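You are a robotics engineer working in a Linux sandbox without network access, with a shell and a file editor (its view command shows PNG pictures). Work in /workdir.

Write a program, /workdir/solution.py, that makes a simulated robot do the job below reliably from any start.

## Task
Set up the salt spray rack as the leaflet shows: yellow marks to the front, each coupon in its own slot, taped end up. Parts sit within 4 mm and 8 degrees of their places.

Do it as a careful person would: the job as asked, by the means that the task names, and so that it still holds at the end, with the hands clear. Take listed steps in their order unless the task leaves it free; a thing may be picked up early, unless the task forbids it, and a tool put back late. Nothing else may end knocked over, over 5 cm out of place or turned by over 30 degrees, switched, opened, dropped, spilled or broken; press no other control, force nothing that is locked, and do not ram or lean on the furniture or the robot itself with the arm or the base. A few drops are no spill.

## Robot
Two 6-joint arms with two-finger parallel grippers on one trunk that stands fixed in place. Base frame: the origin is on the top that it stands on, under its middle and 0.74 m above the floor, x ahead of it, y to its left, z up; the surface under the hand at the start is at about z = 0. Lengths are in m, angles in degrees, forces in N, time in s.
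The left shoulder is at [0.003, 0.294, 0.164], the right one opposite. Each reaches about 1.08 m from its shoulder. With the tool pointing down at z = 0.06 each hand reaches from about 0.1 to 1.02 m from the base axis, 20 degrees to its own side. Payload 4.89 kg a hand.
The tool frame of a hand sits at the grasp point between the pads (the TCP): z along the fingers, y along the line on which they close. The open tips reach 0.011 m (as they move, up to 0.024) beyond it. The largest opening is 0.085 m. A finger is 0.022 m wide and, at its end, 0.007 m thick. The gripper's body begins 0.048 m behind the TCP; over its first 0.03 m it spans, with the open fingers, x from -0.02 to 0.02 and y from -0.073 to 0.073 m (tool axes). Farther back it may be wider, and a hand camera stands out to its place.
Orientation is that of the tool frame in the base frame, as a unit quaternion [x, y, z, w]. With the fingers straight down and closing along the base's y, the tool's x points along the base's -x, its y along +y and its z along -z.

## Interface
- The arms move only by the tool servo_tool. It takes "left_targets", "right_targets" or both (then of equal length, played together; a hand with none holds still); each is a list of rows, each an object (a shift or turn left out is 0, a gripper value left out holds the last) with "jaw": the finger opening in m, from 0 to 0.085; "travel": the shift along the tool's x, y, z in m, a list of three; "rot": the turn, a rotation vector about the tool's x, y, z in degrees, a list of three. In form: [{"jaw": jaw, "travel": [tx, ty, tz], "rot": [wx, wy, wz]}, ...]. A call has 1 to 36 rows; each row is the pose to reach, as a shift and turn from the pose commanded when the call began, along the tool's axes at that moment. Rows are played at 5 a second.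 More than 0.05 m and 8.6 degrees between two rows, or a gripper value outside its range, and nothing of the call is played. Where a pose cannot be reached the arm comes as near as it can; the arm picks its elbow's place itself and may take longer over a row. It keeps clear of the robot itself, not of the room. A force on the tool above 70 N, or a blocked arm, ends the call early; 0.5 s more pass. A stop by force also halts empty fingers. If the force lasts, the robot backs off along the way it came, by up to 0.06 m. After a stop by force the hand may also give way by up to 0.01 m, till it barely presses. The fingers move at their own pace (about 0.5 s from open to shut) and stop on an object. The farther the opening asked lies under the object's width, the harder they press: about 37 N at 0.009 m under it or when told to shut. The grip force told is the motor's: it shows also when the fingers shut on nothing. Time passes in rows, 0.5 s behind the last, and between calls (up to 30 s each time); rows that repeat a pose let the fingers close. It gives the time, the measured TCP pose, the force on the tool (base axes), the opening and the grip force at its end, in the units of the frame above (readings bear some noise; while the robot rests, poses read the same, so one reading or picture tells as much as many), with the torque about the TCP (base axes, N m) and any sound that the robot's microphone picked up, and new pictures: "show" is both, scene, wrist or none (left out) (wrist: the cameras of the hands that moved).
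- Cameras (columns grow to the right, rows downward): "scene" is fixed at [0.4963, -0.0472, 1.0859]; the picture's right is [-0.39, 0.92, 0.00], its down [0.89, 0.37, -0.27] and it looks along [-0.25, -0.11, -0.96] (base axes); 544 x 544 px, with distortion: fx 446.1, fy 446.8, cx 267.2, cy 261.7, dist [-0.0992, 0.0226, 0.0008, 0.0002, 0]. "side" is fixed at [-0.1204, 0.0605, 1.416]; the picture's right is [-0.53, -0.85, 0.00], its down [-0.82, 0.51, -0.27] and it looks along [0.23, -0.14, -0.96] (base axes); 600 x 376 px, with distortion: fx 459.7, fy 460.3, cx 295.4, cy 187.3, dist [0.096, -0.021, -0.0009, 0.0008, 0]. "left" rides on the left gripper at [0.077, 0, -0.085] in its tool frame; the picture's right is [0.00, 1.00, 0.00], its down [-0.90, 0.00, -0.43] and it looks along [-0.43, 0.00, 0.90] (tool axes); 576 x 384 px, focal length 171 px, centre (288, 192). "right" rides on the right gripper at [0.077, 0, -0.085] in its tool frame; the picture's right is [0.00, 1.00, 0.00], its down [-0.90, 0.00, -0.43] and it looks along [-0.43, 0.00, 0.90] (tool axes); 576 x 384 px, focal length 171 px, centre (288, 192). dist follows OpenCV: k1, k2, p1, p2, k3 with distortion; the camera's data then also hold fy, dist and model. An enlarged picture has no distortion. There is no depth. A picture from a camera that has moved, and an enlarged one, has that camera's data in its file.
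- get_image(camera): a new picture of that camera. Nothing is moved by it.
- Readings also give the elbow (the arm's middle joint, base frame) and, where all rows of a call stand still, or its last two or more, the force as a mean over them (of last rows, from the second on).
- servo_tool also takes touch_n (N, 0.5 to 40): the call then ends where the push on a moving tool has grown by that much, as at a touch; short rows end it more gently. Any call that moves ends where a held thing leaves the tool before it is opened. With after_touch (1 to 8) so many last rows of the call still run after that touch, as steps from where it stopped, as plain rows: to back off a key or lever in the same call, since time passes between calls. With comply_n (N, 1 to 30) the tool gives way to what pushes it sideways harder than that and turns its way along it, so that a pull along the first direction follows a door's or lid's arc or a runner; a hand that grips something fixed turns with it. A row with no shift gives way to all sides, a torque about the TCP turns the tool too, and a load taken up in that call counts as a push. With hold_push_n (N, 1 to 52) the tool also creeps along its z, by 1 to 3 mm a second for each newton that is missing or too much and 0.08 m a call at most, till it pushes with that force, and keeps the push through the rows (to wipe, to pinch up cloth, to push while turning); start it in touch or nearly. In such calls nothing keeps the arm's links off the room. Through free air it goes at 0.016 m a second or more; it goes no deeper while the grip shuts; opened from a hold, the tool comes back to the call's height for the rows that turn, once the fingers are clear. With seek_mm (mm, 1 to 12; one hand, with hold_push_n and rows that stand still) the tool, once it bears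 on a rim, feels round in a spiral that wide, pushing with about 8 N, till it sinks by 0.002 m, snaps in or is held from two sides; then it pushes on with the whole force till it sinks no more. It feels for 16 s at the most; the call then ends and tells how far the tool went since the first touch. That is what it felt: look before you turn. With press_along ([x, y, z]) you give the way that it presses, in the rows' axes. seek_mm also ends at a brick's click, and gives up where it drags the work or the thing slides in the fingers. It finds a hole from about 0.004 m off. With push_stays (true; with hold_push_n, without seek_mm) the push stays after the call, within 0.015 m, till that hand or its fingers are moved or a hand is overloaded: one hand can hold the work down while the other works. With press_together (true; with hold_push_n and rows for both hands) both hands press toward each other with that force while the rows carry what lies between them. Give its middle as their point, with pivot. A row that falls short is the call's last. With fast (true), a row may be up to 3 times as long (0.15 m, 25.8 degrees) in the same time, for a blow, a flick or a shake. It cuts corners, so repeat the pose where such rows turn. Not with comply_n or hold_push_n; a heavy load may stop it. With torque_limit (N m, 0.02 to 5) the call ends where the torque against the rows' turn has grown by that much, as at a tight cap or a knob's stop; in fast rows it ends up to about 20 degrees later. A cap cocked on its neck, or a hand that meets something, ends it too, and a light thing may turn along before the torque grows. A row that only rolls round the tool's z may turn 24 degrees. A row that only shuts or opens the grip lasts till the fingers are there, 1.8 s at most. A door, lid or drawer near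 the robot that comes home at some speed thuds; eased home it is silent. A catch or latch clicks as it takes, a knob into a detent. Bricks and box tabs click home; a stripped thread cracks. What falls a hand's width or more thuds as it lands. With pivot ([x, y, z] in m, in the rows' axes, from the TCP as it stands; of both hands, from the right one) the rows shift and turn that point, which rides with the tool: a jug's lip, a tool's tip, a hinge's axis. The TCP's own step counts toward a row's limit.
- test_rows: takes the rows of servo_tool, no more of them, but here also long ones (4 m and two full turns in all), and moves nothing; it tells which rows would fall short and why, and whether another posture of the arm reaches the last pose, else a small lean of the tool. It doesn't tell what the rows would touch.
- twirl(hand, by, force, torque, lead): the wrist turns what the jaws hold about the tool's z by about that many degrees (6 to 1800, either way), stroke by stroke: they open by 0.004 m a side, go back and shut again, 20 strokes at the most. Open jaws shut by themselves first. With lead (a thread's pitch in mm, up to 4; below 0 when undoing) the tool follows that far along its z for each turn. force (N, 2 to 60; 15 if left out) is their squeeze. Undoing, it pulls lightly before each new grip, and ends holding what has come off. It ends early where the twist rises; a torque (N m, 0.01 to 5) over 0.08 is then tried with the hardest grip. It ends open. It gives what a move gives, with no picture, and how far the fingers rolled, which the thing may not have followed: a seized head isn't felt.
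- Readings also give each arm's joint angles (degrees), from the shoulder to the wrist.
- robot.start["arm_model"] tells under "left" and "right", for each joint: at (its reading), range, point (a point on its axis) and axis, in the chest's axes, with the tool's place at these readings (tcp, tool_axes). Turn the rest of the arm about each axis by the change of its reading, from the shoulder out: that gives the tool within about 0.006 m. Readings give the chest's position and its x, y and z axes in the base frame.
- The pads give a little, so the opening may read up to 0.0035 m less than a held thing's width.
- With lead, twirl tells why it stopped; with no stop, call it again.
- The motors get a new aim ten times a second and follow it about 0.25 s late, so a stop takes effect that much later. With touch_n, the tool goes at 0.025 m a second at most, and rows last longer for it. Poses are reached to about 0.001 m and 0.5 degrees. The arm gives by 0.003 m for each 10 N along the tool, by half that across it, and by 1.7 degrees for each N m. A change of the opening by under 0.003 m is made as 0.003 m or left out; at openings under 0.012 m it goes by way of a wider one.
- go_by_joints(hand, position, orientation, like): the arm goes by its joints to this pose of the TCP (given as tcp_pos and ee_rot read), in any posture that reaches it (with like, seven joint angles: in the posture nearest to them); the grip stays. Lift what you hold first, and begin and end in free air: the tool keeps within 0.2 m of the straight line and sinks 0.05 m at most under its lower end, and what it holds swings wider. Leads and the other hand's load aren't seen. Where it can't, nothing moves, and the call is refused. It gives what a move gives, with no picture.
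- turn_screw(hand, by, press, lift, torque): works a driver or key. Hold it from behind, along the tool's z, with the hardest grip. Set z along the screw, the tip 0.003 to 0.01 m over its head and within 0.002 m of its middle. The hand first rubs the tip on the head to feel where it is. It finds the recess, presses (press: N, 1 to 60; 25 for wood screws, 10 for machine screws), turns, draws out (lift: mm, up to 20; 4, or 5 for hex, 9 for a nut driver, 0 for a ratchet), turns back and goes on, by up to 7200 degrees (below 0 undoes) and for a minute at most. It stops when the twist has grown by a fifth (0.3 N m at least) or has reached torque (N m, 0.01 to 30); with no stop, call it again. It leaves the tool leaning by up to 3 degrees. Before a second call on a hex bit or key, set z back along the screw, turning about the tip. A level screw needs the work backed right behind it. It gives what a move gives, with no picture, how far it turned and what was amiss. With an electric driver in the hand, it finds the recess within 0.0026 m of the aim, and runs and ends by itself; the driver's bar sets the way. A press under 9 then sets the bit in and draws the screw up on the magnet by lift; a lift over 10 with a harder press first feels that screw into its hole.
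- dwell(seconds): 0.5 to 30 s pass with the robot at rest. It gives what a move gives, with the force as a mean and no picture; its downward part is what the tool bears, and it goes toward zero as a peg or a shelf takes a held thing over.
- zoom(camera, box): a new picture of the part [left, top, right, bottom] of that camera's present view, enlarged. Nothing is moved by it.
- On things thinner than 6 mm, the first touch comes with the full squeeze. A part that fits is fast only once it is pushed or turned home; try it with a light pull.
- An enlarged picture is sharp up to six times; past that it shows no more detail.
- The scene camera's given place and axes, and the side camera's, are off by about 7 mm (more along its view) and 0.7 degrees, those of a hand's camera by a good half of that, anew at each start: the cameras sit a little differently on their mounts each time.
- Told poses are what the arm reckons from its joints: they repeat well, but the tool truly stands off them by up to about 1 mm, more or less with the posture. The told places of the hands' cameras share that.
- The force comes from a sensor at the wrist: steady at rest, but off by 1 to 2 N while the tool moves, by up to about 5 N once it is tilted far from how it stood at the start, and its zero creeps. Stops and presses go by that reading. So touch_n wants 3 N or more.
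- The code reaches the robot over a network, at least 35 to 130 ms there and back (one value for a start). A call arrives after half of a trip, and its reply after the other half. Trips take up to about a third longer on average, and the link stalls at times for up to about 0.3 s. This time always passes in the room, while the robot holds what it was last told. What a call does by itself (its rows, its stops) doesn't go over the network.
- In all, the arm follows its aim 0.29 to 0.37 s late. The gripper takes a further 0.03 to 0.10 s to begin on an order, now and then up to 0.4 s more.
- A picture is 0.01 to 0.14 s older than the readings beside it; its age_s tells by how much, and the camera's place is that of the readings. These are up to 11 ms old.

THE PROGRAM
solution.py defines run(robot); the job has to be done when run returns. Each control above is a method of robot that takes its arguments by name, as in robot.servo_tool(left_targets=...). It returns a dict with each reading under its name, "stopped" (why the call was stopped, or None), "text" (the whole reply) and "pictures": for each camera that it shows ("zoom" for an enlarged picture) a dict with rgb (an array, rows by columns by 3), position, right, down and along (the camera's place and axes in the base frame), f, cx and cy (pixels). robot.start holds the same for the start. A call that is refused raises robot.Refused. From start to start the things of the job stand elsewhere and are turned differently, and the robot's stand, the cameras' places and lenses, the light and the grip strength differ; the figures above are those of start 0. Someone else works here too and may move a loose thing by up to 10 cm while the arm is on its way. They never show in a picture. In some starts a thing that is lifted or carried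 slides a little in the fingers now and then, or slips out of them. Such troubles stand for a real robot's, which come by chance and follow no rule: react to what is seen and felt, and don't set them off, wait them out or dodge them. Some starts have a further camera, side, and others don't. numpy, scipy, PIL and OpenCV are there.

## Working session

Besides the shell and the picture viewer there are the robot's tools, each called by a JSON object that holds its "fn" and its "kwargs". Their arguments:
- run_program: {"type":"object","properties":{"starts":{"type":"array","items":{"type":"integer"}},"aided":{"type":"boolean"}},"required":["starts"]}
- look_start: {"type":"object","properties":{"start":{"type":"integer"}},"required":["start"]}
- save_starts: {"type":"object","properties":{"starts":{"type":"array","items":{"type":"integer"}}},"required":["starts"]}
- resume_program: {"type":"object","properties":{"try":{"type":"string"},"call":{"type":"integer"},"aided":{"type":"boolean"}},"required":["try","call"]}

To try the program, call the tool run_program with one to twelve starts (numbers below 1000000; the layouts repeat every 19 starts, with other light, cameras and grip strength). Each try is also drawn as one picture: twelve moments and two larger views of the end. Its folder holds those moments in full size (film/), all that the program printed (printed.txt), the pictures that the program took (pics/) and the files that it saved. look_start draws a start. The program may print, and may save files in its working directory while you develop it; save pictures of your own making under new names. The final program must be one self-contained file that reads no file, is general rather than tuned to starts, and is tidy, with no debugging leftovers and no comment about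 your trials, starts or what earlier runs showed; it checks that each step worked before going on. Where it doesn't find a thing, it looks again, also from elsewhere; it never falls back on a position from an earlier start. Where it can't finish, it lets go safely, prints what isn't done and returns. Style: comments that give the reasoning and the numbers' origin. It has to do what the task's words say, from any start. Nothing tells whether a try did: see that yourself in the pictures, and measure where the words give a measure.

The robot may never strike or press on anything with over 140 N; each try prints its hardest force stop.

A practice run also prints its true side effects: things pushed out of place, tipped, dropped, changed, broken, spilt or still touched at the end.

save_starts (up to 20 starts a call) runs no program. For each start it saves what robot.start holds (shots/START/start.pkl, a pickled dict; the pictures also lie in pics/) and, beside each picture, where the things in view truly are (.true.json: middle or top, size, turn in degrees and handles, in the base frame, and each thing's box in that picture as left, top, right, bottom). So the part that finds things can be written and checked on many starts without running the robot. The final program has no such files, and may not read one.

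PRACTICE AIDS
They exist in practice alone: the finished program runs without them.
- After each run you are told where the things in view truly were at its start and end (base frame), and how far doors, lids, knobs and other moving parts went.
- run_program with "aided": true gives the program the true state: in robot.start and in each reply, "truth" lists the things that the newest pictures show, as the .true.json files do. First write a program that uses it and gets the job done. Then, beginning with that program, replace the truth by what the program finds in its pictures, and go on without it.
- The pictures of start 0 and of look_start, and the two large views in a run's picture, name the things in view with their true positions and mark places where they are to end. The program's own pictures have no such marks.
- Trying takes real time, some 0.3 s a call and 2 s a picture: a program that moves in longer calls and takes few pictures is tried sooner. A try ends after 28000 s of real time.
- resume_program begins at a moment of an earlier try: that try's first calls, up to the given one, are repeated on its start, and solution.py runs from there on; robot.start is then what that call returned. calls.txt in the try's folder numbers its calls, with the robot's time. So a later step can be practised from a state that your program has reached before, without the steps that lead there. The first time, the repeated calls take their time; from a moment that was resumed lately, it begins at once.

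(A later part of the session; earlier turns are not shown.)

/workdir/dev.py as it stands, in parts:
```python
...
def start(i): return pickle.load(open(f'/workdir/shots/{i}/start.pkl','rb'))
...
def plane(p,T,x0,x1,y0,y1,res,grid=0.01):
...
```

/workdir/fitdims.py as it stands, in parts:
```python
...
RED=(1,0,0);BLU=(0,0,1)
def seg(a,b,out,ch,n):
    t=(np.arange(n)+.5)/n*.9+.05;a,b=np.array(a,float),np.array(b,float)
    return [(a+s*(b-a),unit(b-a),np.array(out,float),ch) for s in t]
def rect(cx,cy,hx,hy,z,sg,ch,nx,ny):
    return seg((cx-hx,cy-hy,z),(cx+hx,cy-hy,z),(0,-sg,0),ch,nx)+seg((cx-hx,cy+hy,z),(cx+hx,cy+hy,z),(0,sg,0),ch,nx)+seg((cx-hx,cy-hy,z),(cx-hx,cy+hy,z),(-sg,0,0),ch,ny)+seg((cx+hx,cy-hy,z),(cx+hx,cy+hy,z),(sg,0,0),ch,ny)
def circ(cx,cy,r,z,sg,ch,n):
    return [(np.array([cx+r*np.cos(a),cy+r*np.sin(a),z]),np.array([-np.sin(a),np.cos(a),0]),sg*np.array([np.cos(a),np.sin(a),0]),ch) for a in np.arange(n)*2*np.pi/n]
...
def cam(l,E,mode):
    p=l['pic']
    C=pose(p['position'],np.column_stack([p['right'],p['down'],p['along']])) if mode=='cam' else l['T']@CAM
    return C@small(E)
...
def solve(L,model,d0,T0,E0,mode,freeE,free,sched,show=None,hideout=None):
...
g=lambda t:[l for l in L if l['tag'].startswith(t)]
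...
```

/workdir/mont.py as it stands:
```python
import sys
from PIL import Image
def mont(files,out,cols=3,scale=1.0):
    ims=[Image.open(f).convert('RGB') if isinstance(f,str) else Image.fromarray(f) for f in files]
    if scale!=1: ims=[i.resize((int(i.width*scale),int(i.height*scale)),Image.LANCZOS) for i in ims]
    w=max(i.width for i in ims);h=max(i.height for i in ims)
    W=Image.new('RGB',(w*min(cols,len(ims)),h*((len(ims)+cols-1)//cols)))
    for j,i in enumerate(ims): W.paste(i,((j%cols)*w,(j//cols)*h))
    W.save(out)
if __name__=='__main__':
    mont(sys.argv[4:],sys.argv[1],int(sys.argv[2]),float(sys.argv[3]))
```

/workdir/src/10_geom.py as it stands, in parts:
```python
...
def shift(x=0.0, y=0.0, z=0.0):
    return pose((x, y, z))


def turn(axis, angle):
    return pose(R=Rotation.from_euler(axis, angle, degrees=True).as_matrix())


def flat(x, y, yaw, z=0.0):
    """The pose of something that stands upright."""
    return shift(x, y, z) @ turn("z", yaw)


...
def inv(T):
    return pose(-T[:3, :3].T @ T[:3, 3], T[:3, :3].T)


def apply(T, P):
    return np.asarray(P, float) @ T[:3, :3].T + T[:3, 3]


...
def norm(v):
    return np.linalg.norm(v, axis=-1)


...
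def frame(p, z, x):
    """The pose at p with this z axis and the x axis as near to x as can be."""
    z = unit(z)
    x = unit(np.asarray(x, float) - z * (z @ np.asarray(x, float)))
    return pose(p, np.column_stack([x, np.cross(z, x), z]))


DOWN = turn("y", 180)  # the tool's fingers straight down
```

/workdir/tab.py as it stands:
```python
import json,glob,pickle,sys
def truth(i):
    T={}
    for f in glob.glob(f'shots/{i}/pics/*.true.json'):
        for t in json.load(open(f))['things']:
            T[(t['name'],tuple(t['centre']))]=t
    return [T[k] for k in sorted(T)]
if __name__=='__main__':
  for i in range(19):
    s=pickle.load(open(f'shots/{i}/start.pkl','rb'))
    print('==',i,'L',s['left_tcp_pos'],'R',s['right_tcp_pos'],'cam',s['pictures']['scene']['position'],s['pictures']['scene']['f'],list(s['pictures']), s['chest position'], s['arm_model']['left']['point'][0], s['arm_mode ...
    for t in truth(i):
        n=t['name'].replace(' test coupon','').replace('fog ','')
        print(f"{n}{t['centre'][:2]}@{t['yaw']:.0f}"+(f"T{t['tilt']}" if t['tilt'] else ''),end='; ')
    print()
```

View /workdir/v/a.png

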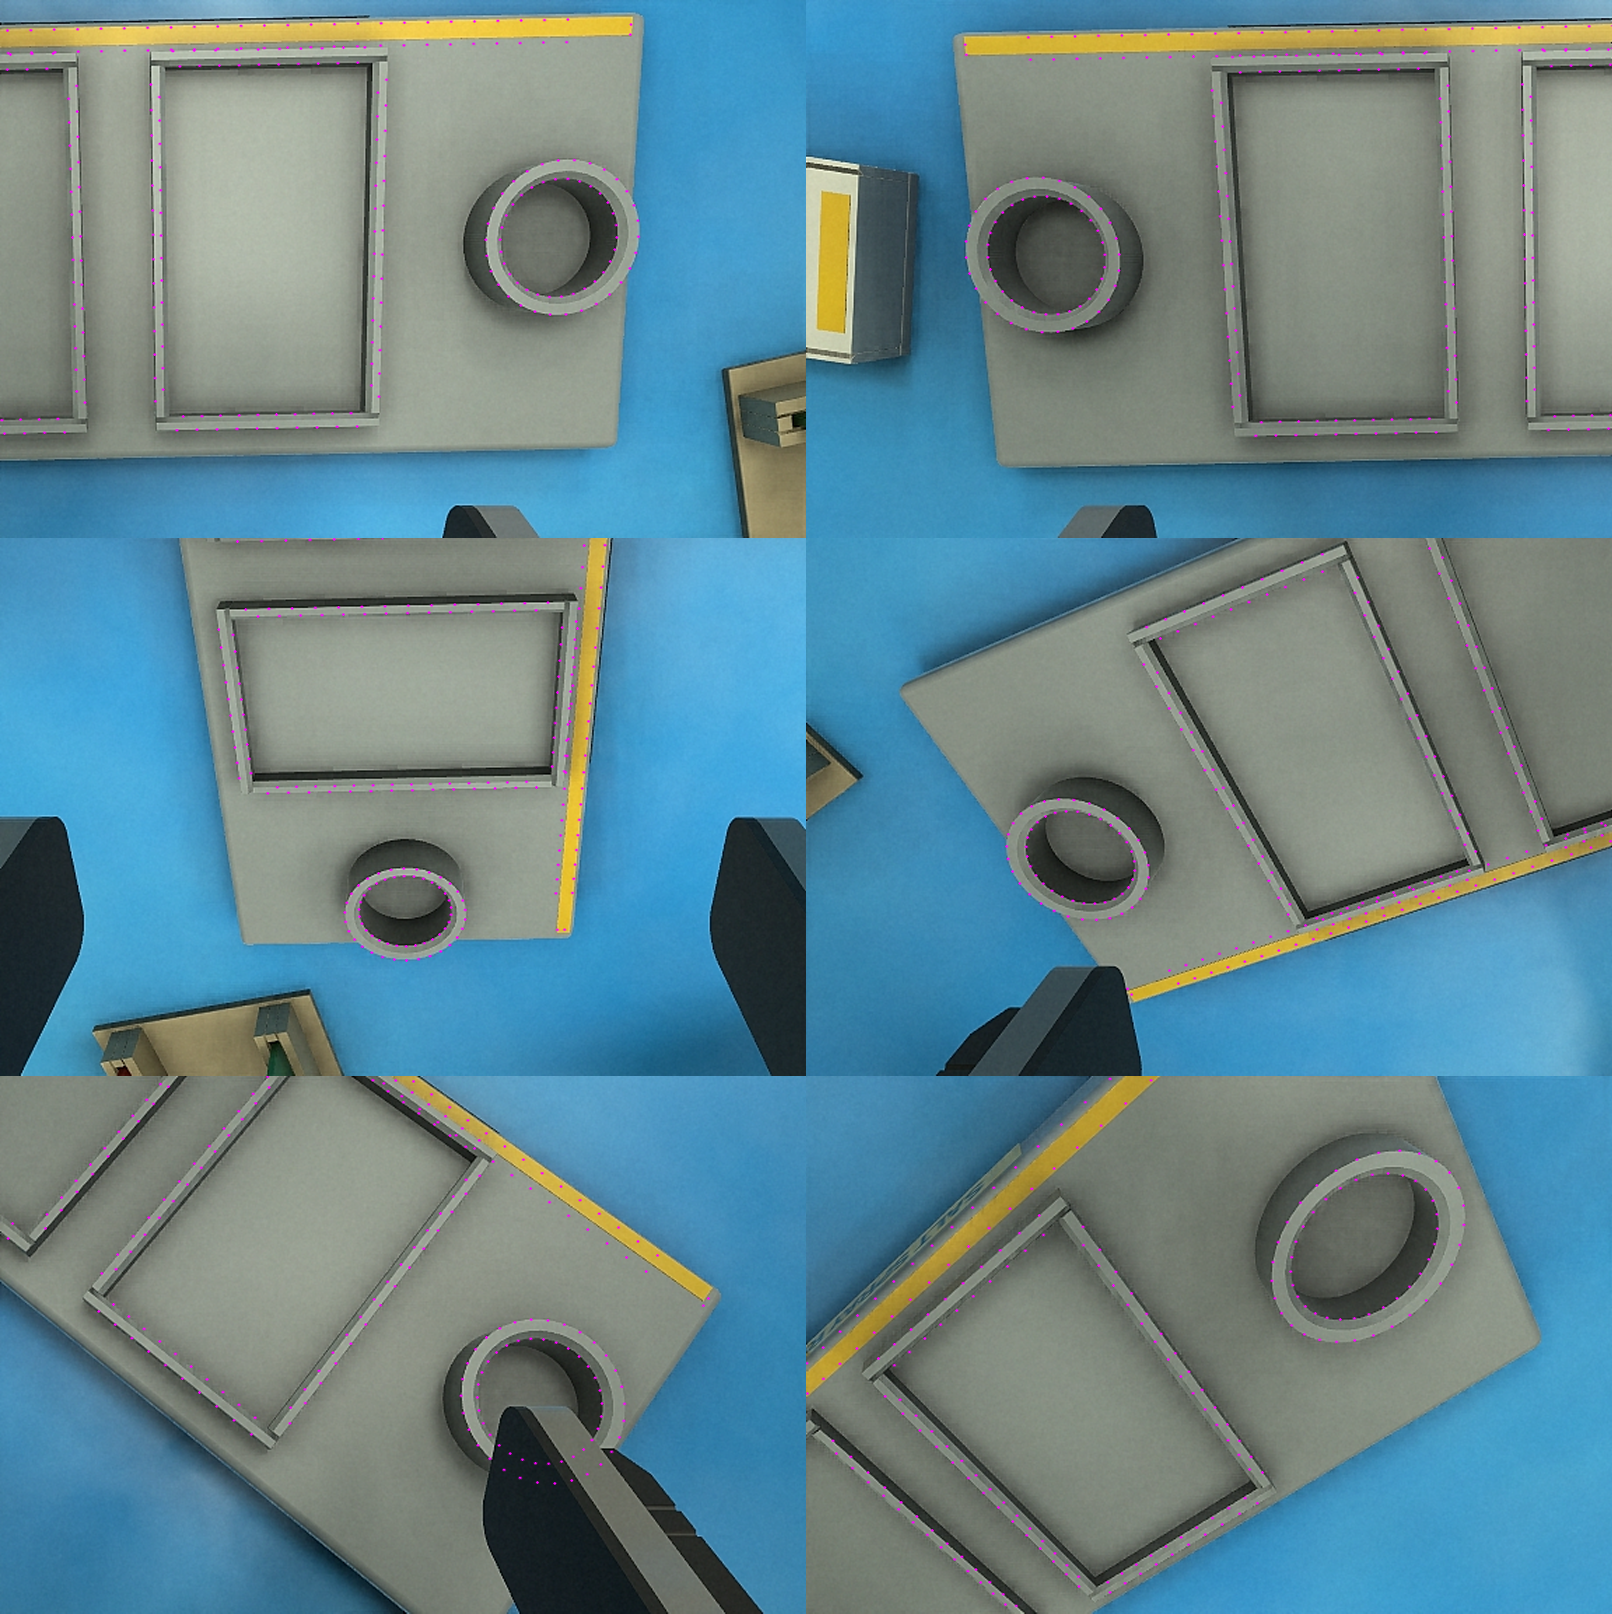

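```bash
cd /workdir; cat > f2.py <<'E'
from fitdims import *
def stripe(d): return rect(0,d['sy'],d['shx'],d['shy'],d['z'],-1,BLU,40,6)
def base2(d):
    E=stripe(d)+rect(0,0,d['hx'],d['hy'],d['z']-.001,1,RED,30,12)[30:]
    for s in(-1,1):
        E+=circ(s*d['cx'],d['cy'],d['ro'],d['cz'],1,RED,30)+circ(s*d['cx'],d['cy'],d['ri'],d['cz']-d['cc'],-1,RED,30)
    return E
d=dict(sy=-.0615,shx=.153,shy=.0025,z=.016,cx=.126,cy=0,ro=.0216,ri=.0166,cz=.034,cc=.002,hx=.1547,hy=.0647)
E0=[.0007,.00486,.008,-.0022,.0041,.0007]
for mode in('tool','cam'):
    T,E,dd=solve(g('base'),base2,d,flat(.2545,.0248,-88.93),E0,mode,1,[k for k in d if k not in('cy','cz','hx')],[.0029,.0029,.002,.002,.0015,.001])
d=dict(px=.044,py=0,pox=.034,poy=.055,pix=.031,piy=.052,pz=.024)
d.update(dd)
T,E,dd=solve(g('base'),base,d,T,E,'cam',0,['px','pox','poy','pix','piy','pz'],[.0029,.002,.002,.0015,.001],show=[1,2,7,10,16,19])
pickle.dump(E,open('E12r.pkl','wb'))
E
python3 f2.py
```

```text
tool med 0.187 T [0.2543 0.0253] -88.68 E [0.4461 5.1548 8.835 ] [-0.058   0.3091 -0.1656]
{'sy': -60.64, 'shx': 151.66, 'shy': 2.1, 'z': 17.99, 'cx': 125.54, 'cy': 0.0, 'ro': 21.52, 'ri': 16.6, 'cz': 34.0, 'cc': 2.05, 'hx': 154.7, 'hy': 64.53}
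per view offsets [[-0.22, 0.03], [-0.26, 0.04], [-0.21, 0.04], [-0.23, 0.08], [-0.16, 0.08], [-0.14, 0.05], [0.32, -0.02], [-0.01, -0.11], [0.24, -0.08], [-0.14, 0.04], [0.0, 0.11], [-0.31, -0.1], [0.32, 0.24], [0.23, 0.22], [0.05, -0.05], [0.4, 0.04], [0.14, 0.12], [0.19, -0.17], [0.38, -0.52], [0.46, -0.58], [0.28, -0.86]] [0.2453 0.2643]
cam med 0.122 T [0.2545 0.0248] -89.08 E [0.7545 4.6868 8.6901] [-0.1738  0.2013  0.1805]
{'sy': -60.68, 'shx': 151.62, 'shy': 2.06, 'z': 18.08, 'cx': 125.45, 'cy': 0.0, 'ro': 21.54, 'ri': 16.57, 'cz': 34.0, 'cc': 1.86, 'hx': 154.7, 'hy': 64.57}
per view offsets [[-0.11, 0.03], [-0.03, 0.15], [-0.03, 0.05], [0.03, -0.04], [0.04, 0.03], [0.04, -0.02], [0.07, -0.07], [-0.07, -0.1], [0.02, -0.03], [-0.01, 0.06], [0.12, 0.06], [0.03, 0.12], [-0.01, -0.09], [-0.11, -0.1], [-0.02, -0.21], [0.09, 0.03], [-0.21, 0.03], [-0.2, -0.08], [0.08, 0.0], [0.15, 0.01], [0.07, -0.16]] [0.0939 0.0867]
cam med 0.108 T [0.2545 0.0248] -89.08 E [0.7545 4.6868 8.6901] [-0.1738  0.2013  0.1805]
{'px': 44.1, 'py': 0.0, 'pox': 33.55, 'poy': 54.64, 'pix': 31.17, 'piy': 52.23, 'pz': 25.11, 'sy': -60.68, 'shx': 151.62, 'shy': 2.06, 'z': 18.08, 'cx': 125.45, 'cy': 0.0, 'ro': 21.54, 'ri': 16.57, 'cz': 34.0, 'cc': 1.86, 'hx': 154.7, 'hy': 64.57}
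per view offsets [[-0.1, 0.05], [-0.03, 0.15], [-0.04, 0.08], [0.06, -0.14], [0.0, -0.07], [0.04, -0.11], [0.11, -0.14], [-0.07, -0.11], [0.0, -0.11], [0.1, 0.08], [0.14, 0.1], [0.08, 0.14], [0.06, -0.04], [-0.1, -0.07], [-0.06, -0.15], [0.0, 0.17], [-0.15, 0.14], [-0.14, 0.1], [0.07, -0.09], [0.12, -0.05], [0.04, -0.08]] [0.0847 0.1104]
```

View /workdir/v/a.png

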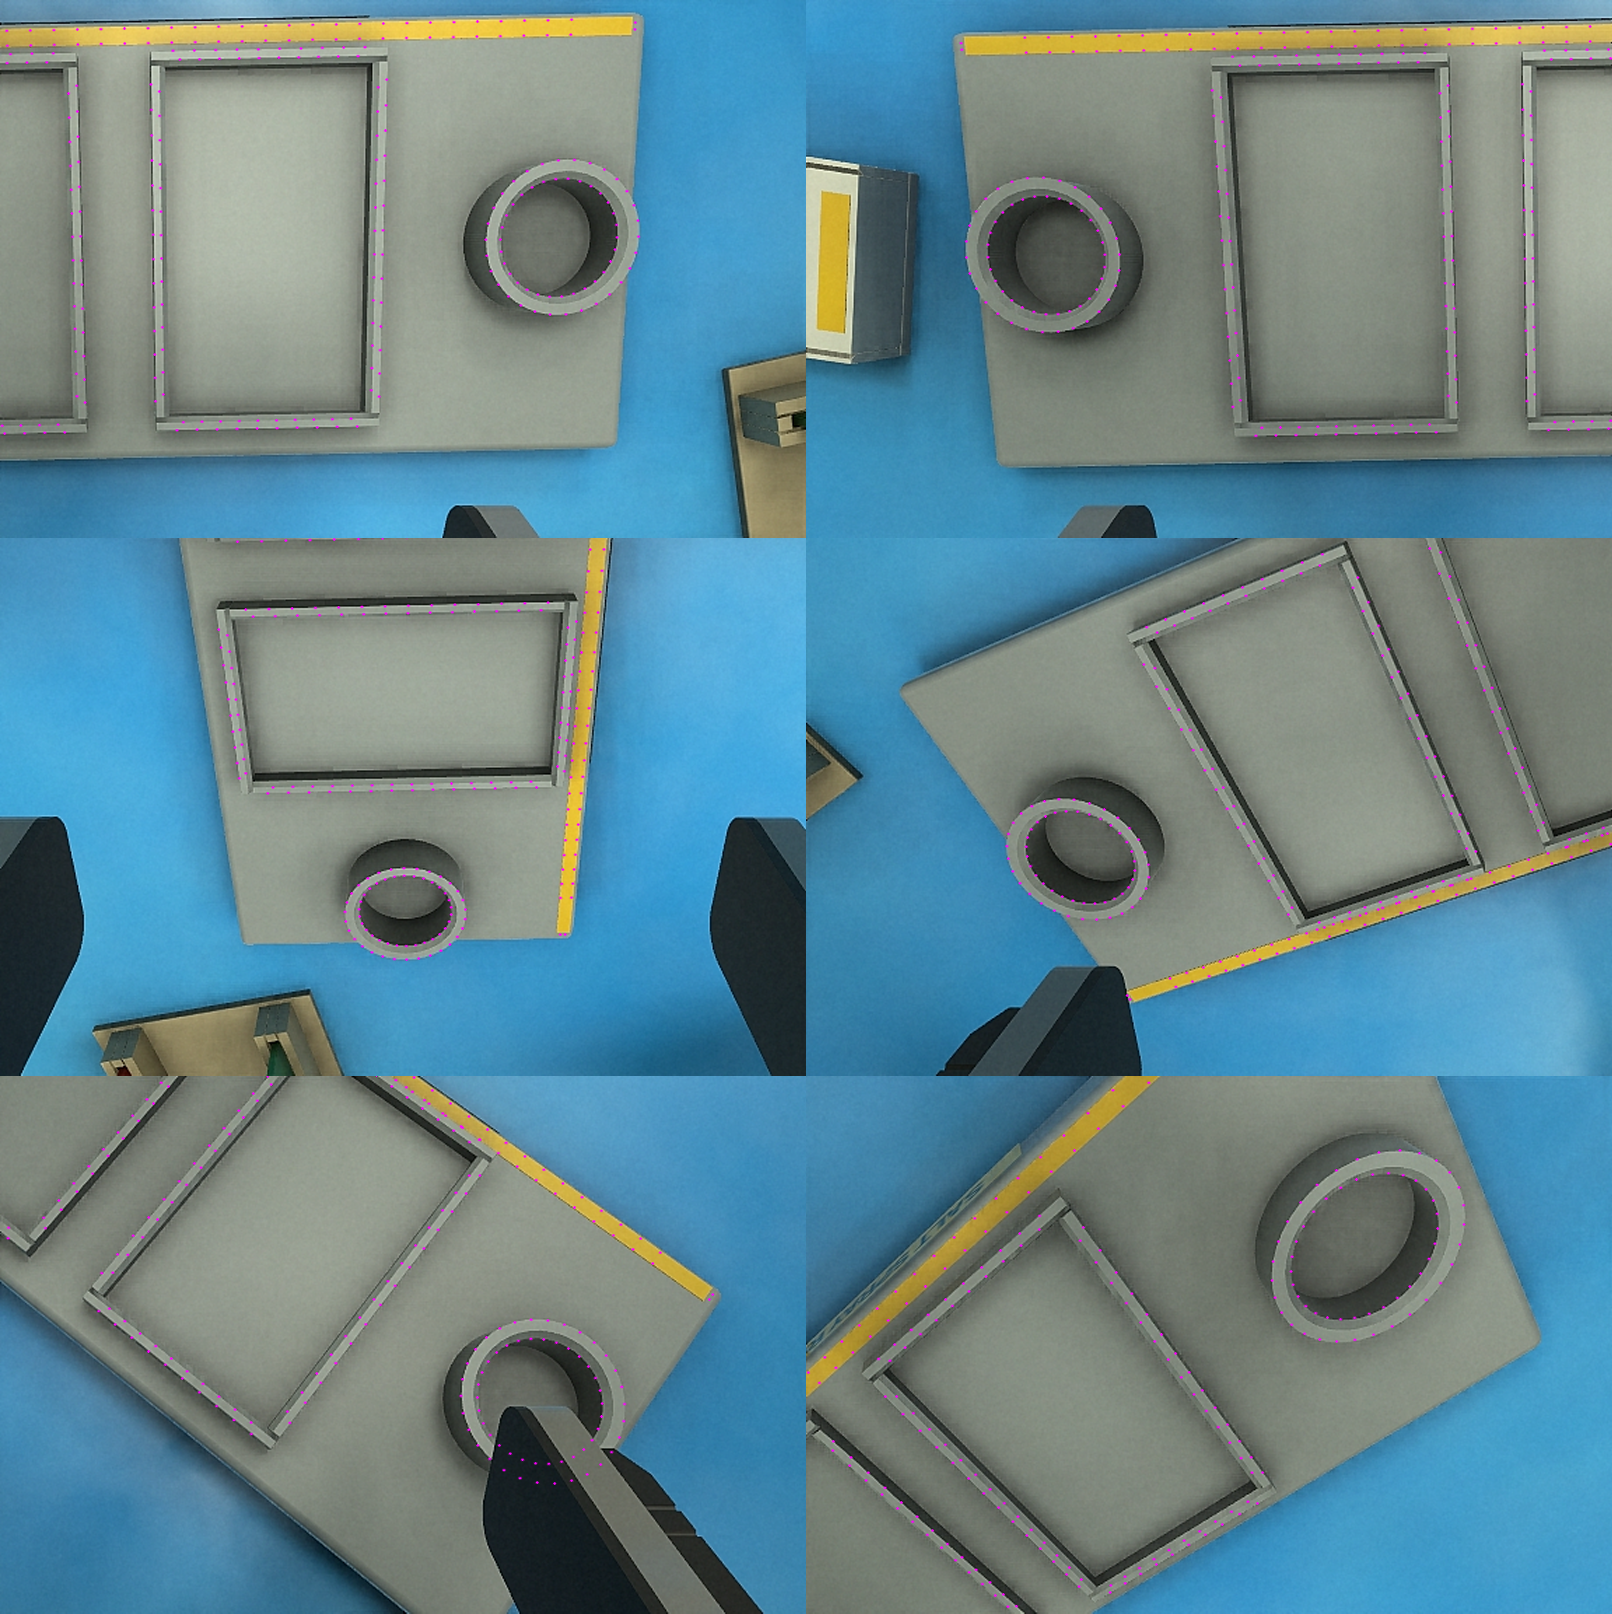

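```bash
cd /workdir; cat > f3.py <<'E'
from fitdims import *
d=dict(sy=-.0605,shx=.151,shy=.002,z=.018,cx=.125,cy=0,ro=.0215,ri=.0165,cz=.034,cc=.002,px=.044,py=0,pox=.0335,poy=.0545,pix=.031,piy=.052,pz=.025)
E=pickle.load(open('E12r.pkl','rb'))
T,E,dd=solve(g('base'),base,d,flat(.2545,.0248,-89.08),E,'cam',1,[],[.002,.002,.0015,.001]);pickle.dump(E,open('E12r.pkl','wb'))
def comb(d):
    z=d['z'];E=rect(0,0,d['hx'],d['hy'],z,1,RED,12,20)+rect(0,d['my'],d['mx'],d['mh'],z,-1,BLU,10,3)
    for k in(-1,0,1):
        y=d['p']*k
        E+=seg((-.024,y+d['a'],z),(.024,y+d['a'],z),(0,1,0),RED,12)+seg((-.024,y+d['b'],z),(.024,y+d['b'],z),(0,-1,0),RED,12)
    return E
d=dict(z=.026,hx=.029,hy=.05,my=-.044,mx=.02,mh=.004,p=.03,a=.0,b=.007)
T,_,dd=solve(g('comb'),comb,d,flat(.253,-.208,172),E,'cam',0,[k for k in d],[.004,.0029,.002,.0015,.001])
ims=[]
for l in g('comb'):
    C=cam(l,E,'cam');p=dict(l['pic'],position=C[:3,3],right=C[:3,0],down=C[:3,1],along=C[:3,2])
    print(apply(inv(T),C[:3,3]));ims.append(plane(p,T@shift(z=.026),-.035,.035,-.055,.055,.00013,.005))
mont(ims[:6],'v/a.png',3)
def fun(d): return circ(0,0,d['ro'],d['z'],1,RED,40)+circ(0,0,d['ri'],d['z'],-1,RED,40)
Tf,_,_=solve(g('funnel'),fun,dict(ro=.028,ri=.025,z=.072),flat(.437,-.383,0),E,'cam',0,['ro','ri','z'],[.002,.002,.001])
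def col(d): return circ(0,0,d['ro'],d['z'],1,RED,40)+circ(0,0,d['ri'],d['z']-d['c'],-1,RED,40)
Tc,_,_=solve(g('coll'),col,dict(ro=.016,ri=.0055,z=.075,c=.002),flat(.27,-.422,0),E,'cam',0,['ro','ri','z','c'],[.002,.002,.001])
ims=[]
for t,T0 in(('funnel',Tf),('coll',Tc)):
  for l in g(t):
    C=cam(l,E,'cam');p=dict(l['pic'],position=C[:3,3],right=C[:3,0],down=C[:3,1],along=C[:3,2]);v=C[:3,3]-T0[:3,3]
    if abs(v[2]/norm(v))<.85: ims.append(plane(p,frame(T0[:3,3],v*[1,1,0],np.cross([0,0,1],v)),-.035,.035,-.012,.10,.00016,.005))
    else: ims.append(plane(p,T0@shift(z=.072 if t=='funnel' else .075),-.035,.035,-.035,.035,.00016,.005))
mont(ims,'v/b.png',4)
E
python3 f3.py | grep -v per
```

```text
cam med 0.116 T [0.2545 0.0248] -88.99 E [0.6939 4.5825 9.5899] [-0.1605  0.2321  0.0972]
{'sy': -60.5, 'shx': 151.0, 'shy': 2.0, 'z': 18.0, 'cx': 125.0, 'cy': 0.0, 'ro': 21.5, 'ri': 16.5, 'cz': 34.0, 'cc': 2.0, 'px': 44.0, 'py': 0.0, 'pox': 33.5, 'poy': 54.5, 'pix': 31.0, 'piy': 52.0, 'pz': 25.0}
cam med 0.072 T [ 0.2528 -0.2085] 171.41 E [0.6939 4.5825 9.5899] [-0.1605  0.2321  0.0972]
{'z': 26.32, 'hx': 28.92, 'hy': 49.91, 'my': -43.99, 'mx': 20.03, 'mh': 4.12, 'p': 29.96, 'a': -0.1, 'b': 7.31}
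[ 0.0005 -0.0058  0.2111]
[-0.0003  0.0604  0.202 ]
[0.0797 0.0004 0.2053]
[-0.0001 -0.0592  0.202 ]
[ 0.0005 -0.1158  0.1957]
[-0.0925  0.0372  0.2053]
[-0.0001  0.1441  0.2397]
cam med 0.067 T [ 0.4369 -0.3832] 0.25 E [0.6939 4.5825 9.5899] [-0.1605  0.2321  0.0972]
{'ro': 27.91, 'ri': 24.83, 'z': 72.35}
cam med 0.126 T [ 0.2703 -0.4225] -0.05 E [0.6939 4.5825 9.5899] [-0.1605  0.2321  0.0972]
{'ro': 15.66, 'ri': 5.56, 'z': 75.79, 'c': 2.19}
```

View /workdir/v/a.png

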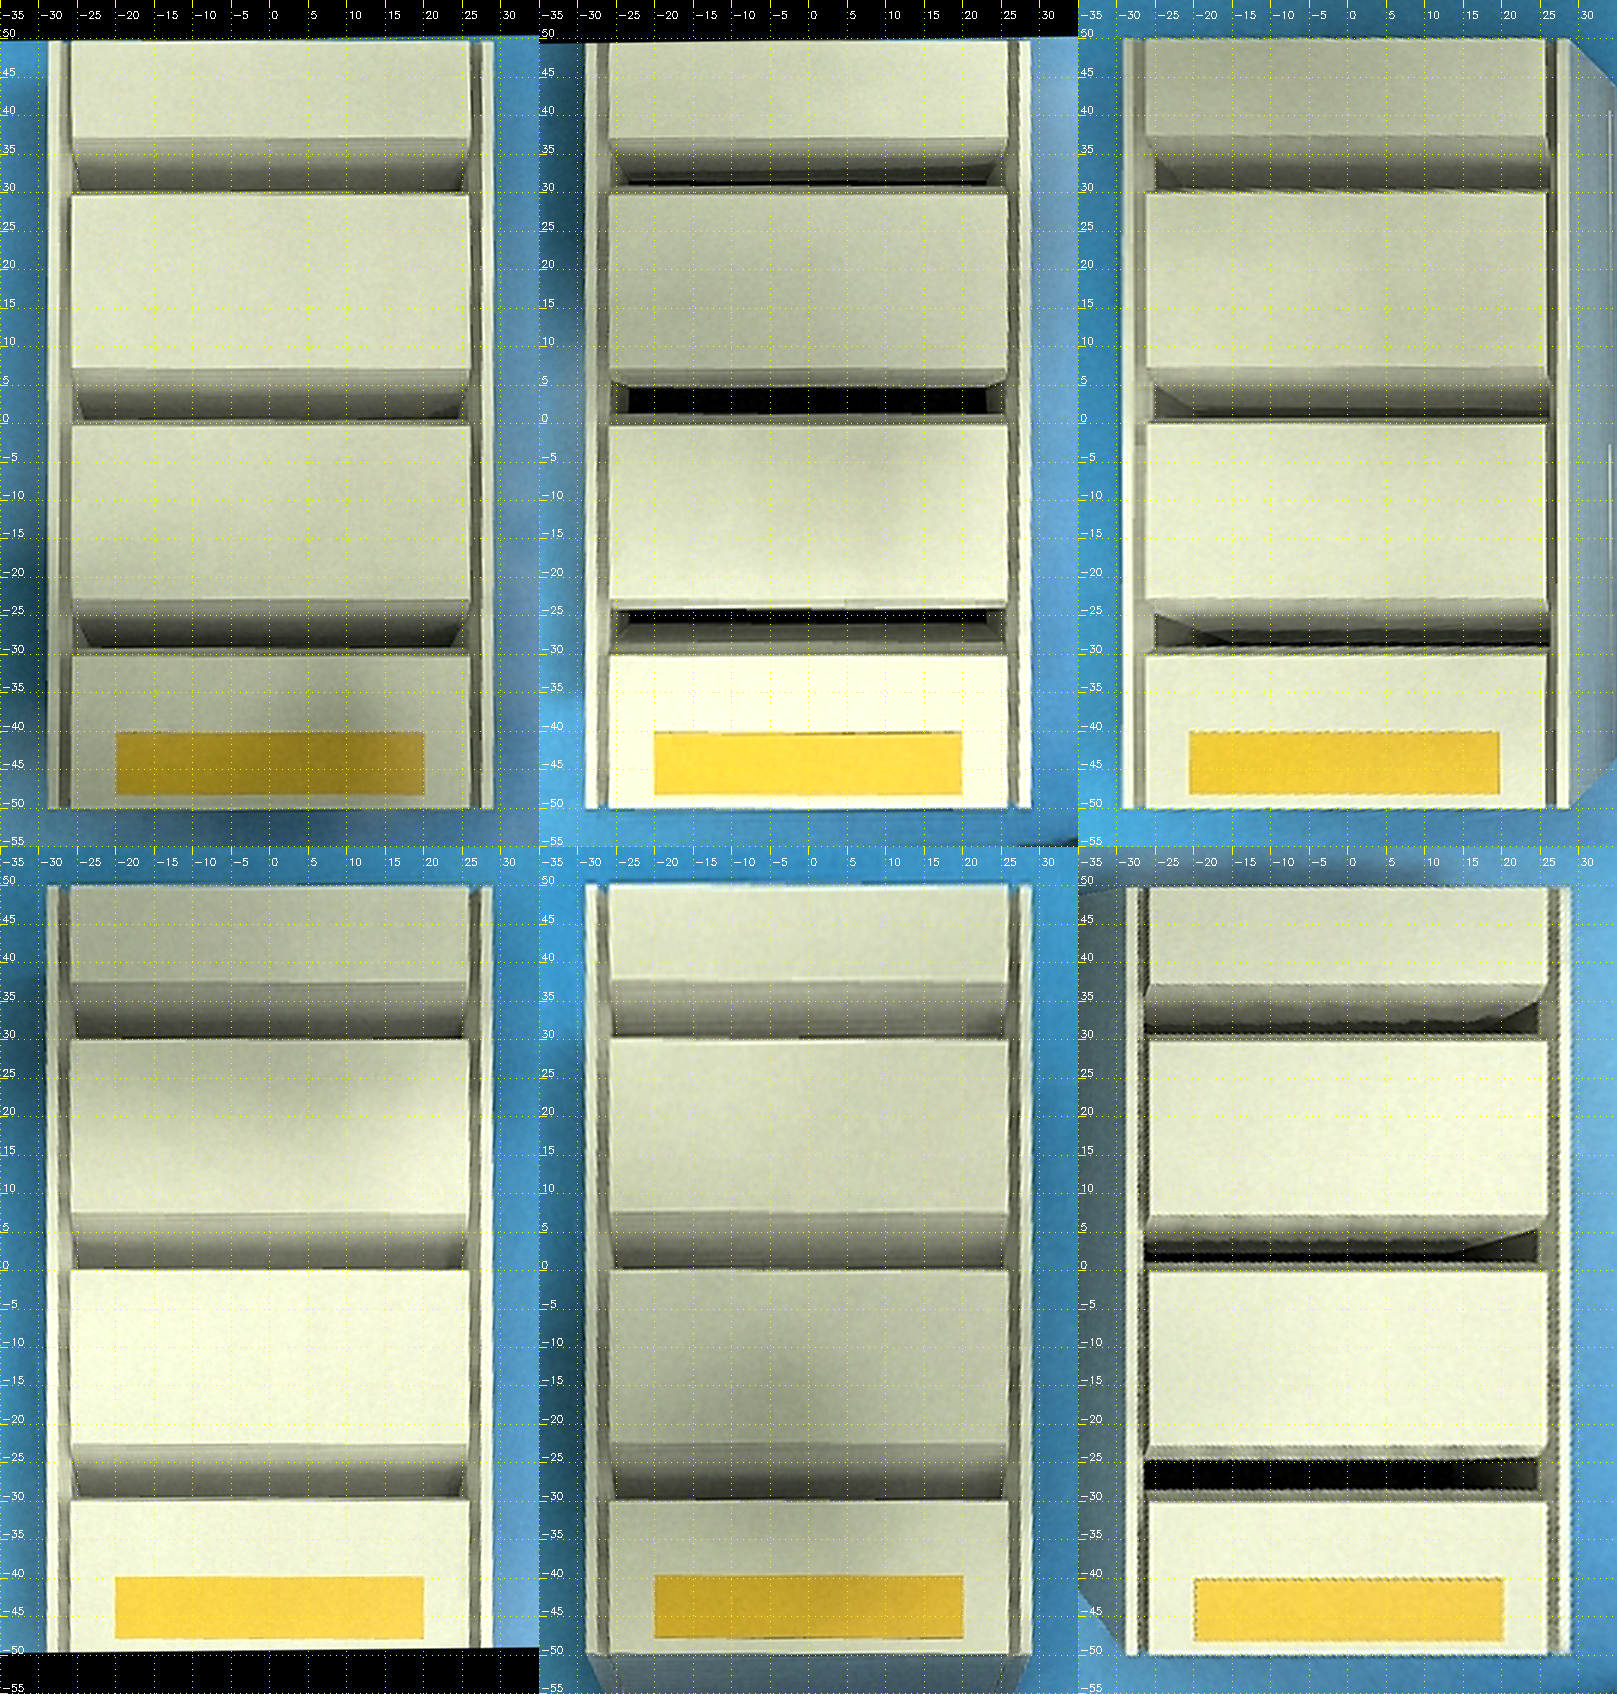

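View /workdir/v/b.png

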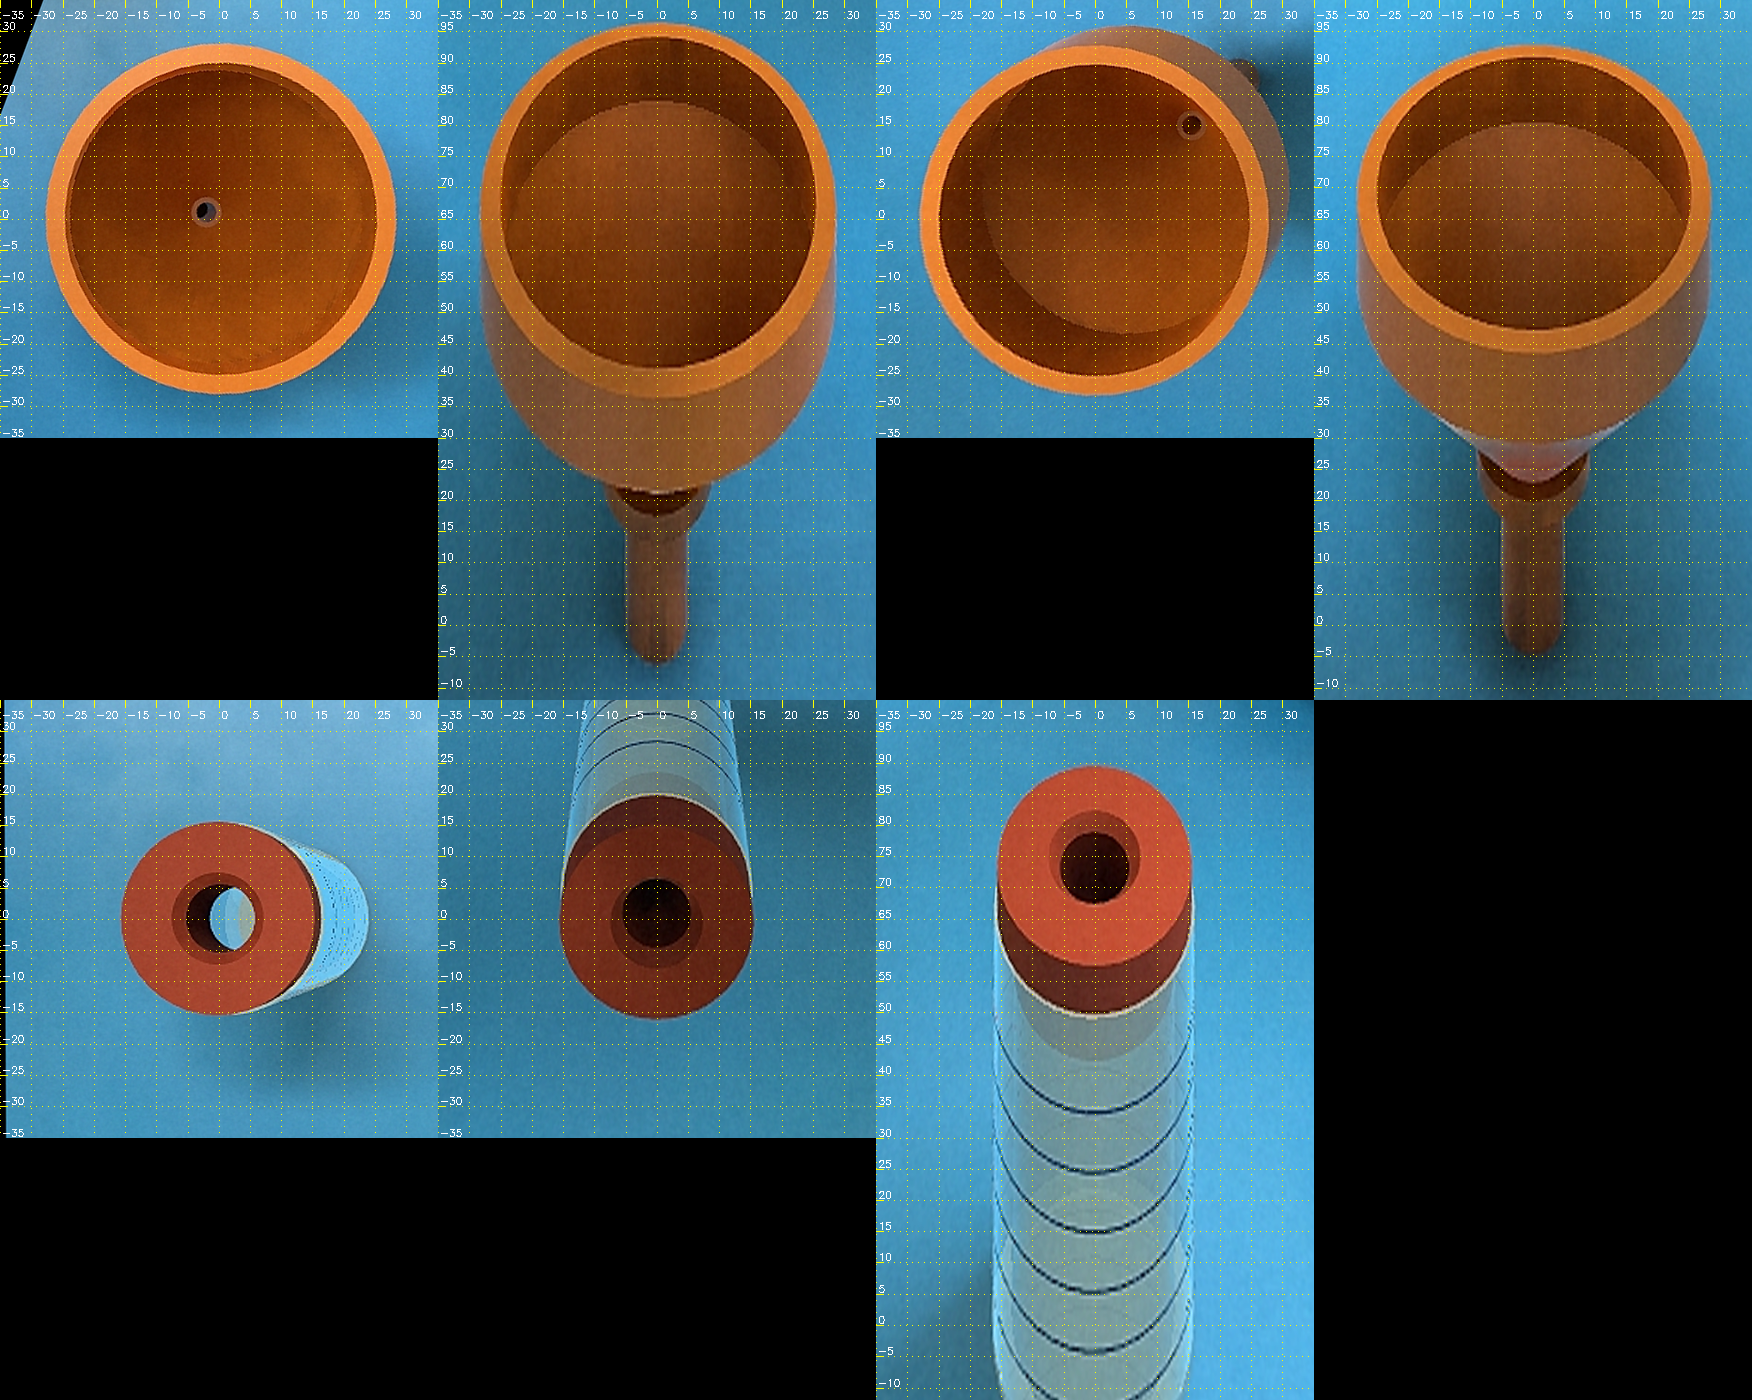

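```bash
cd /workdir; cat > f4.py <<'E'
from fitdims import *
def stand(d):
    E=[]
    for i in(-1,0,1):
        for j in(-1,1): E+=rect(i*d['px'],j*d['py'],d['tx'],d['ty'],d['z'],1,RED,10,2)
    return E+rect(0,0,d['hx'],d['hy'],d['hz'],1,RED,20,10)
d=dict(px=.082,py=.034,tx=.0253,ty=.002,z=.079,hx=.115,hy=.05,hz=.004)
T,E,dd=solve(g('stand'),stand,d,flat(.316,.3464,-77),np.zeros(6),'cam',1,['py','tx','ty','hx','hy','hz'],[.012,.008,.004,.0029,.002,.0015,.001])
def fix(l):
    C=cam(l,E,'cam');return dict(l['pic'],position=C[:3,3],right=C[:3,0],down=C[:3,1],along=C[:3,2])
S=g('stand');ims=[plane(fix(S[3]),T@shift(y=.0325)@turn('x',90),-.01,.12,-.005,.095,.00025),plane(fix(S[9]),T@shift(y=-.0325)@turn('x',90),-.01,.12,-.005,.095,.00025),plane(fix(S[1]),T@shift(z=.02),-.01,.12,-.05,.05,.00025)]
for l in g('grip90')[0:10:4]+g('grip0_')[::4]:
    r=[m for m in g('grip90') if m['hand']=='right'][0]['T']
    if l['tag'].startswith('grip0_'): r=turn('z',0)@shift(.3,-.05,.25)@DOWN;P=r@turn('x',90);ims.append(plane(fix(l),P,-.08,.13,-.16,.035,.0004))
    else: P=r@turn('z',90)@turn('x',90);ims.append(plane(fix(l),P@shift(z=-.01),-.09,.09,-.16,.035,.0004))
mont(ims,'v/a.png',3)
E
python3 f4.py; python3 - <<'E'
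from dev import *
exec(open('src/10_geom.py').read())
ims=[]
for i,c in((10,'side'),(6,'side'),(16,'side'),(12,'side'),(2,'side'),(7,'scene')):
    s=start(i);ims.append(plane(s['pictures'][c],turn('x',90),-.4,.14,-.02,.95,.0018,.05))
a=np.hstack(ims[:5])
ims=[]
for i,c in((16,'side'),(9,'right'),(7,'right')):
    s=start(i);t=[t for t in truth(i) if t['name']=='leaflet'][0];T=flat(*t['centre'][:2],t['yaw']);p=s['pictures'][c];sg=np.sign(apply(inv(T),p['position'])[0])
    ims.append(plane(p,T@shift(x=sg*.21)@turn('z',90)@turn('x',90),-.12,.13,-.02,.29,.0005,.02))
b=np.hstack(ims)
mont([a,b],'v/b.png',1)
E
```

```text
cam med 0.086 T [0.3158 0.3465] -77.03 E [ 2.8663 -0.6662 -5.7979] [-0.1086  0.2911 -0.3547]
{'px': 82.0, 'py': 33.97, 'tx': 25.25, 'ty': 1.76, 'z': 79.0, 'hx': 114.8, 'hy': 49.83, 'hz': 3.52}
per view offsets [[0.06, 0.16], [0.01, 0.22], [-0.13, -0.11], [-0.14, -0.14], [0.06, -0.12], [0.09, -0.09], [0.02, 0.11], [-0.04, -0.02], [0.01, -0.22], [0.08, -0.2], [-0.07, 0.07], [-0.06, 0.09]] [0.0752 0.1404]
```

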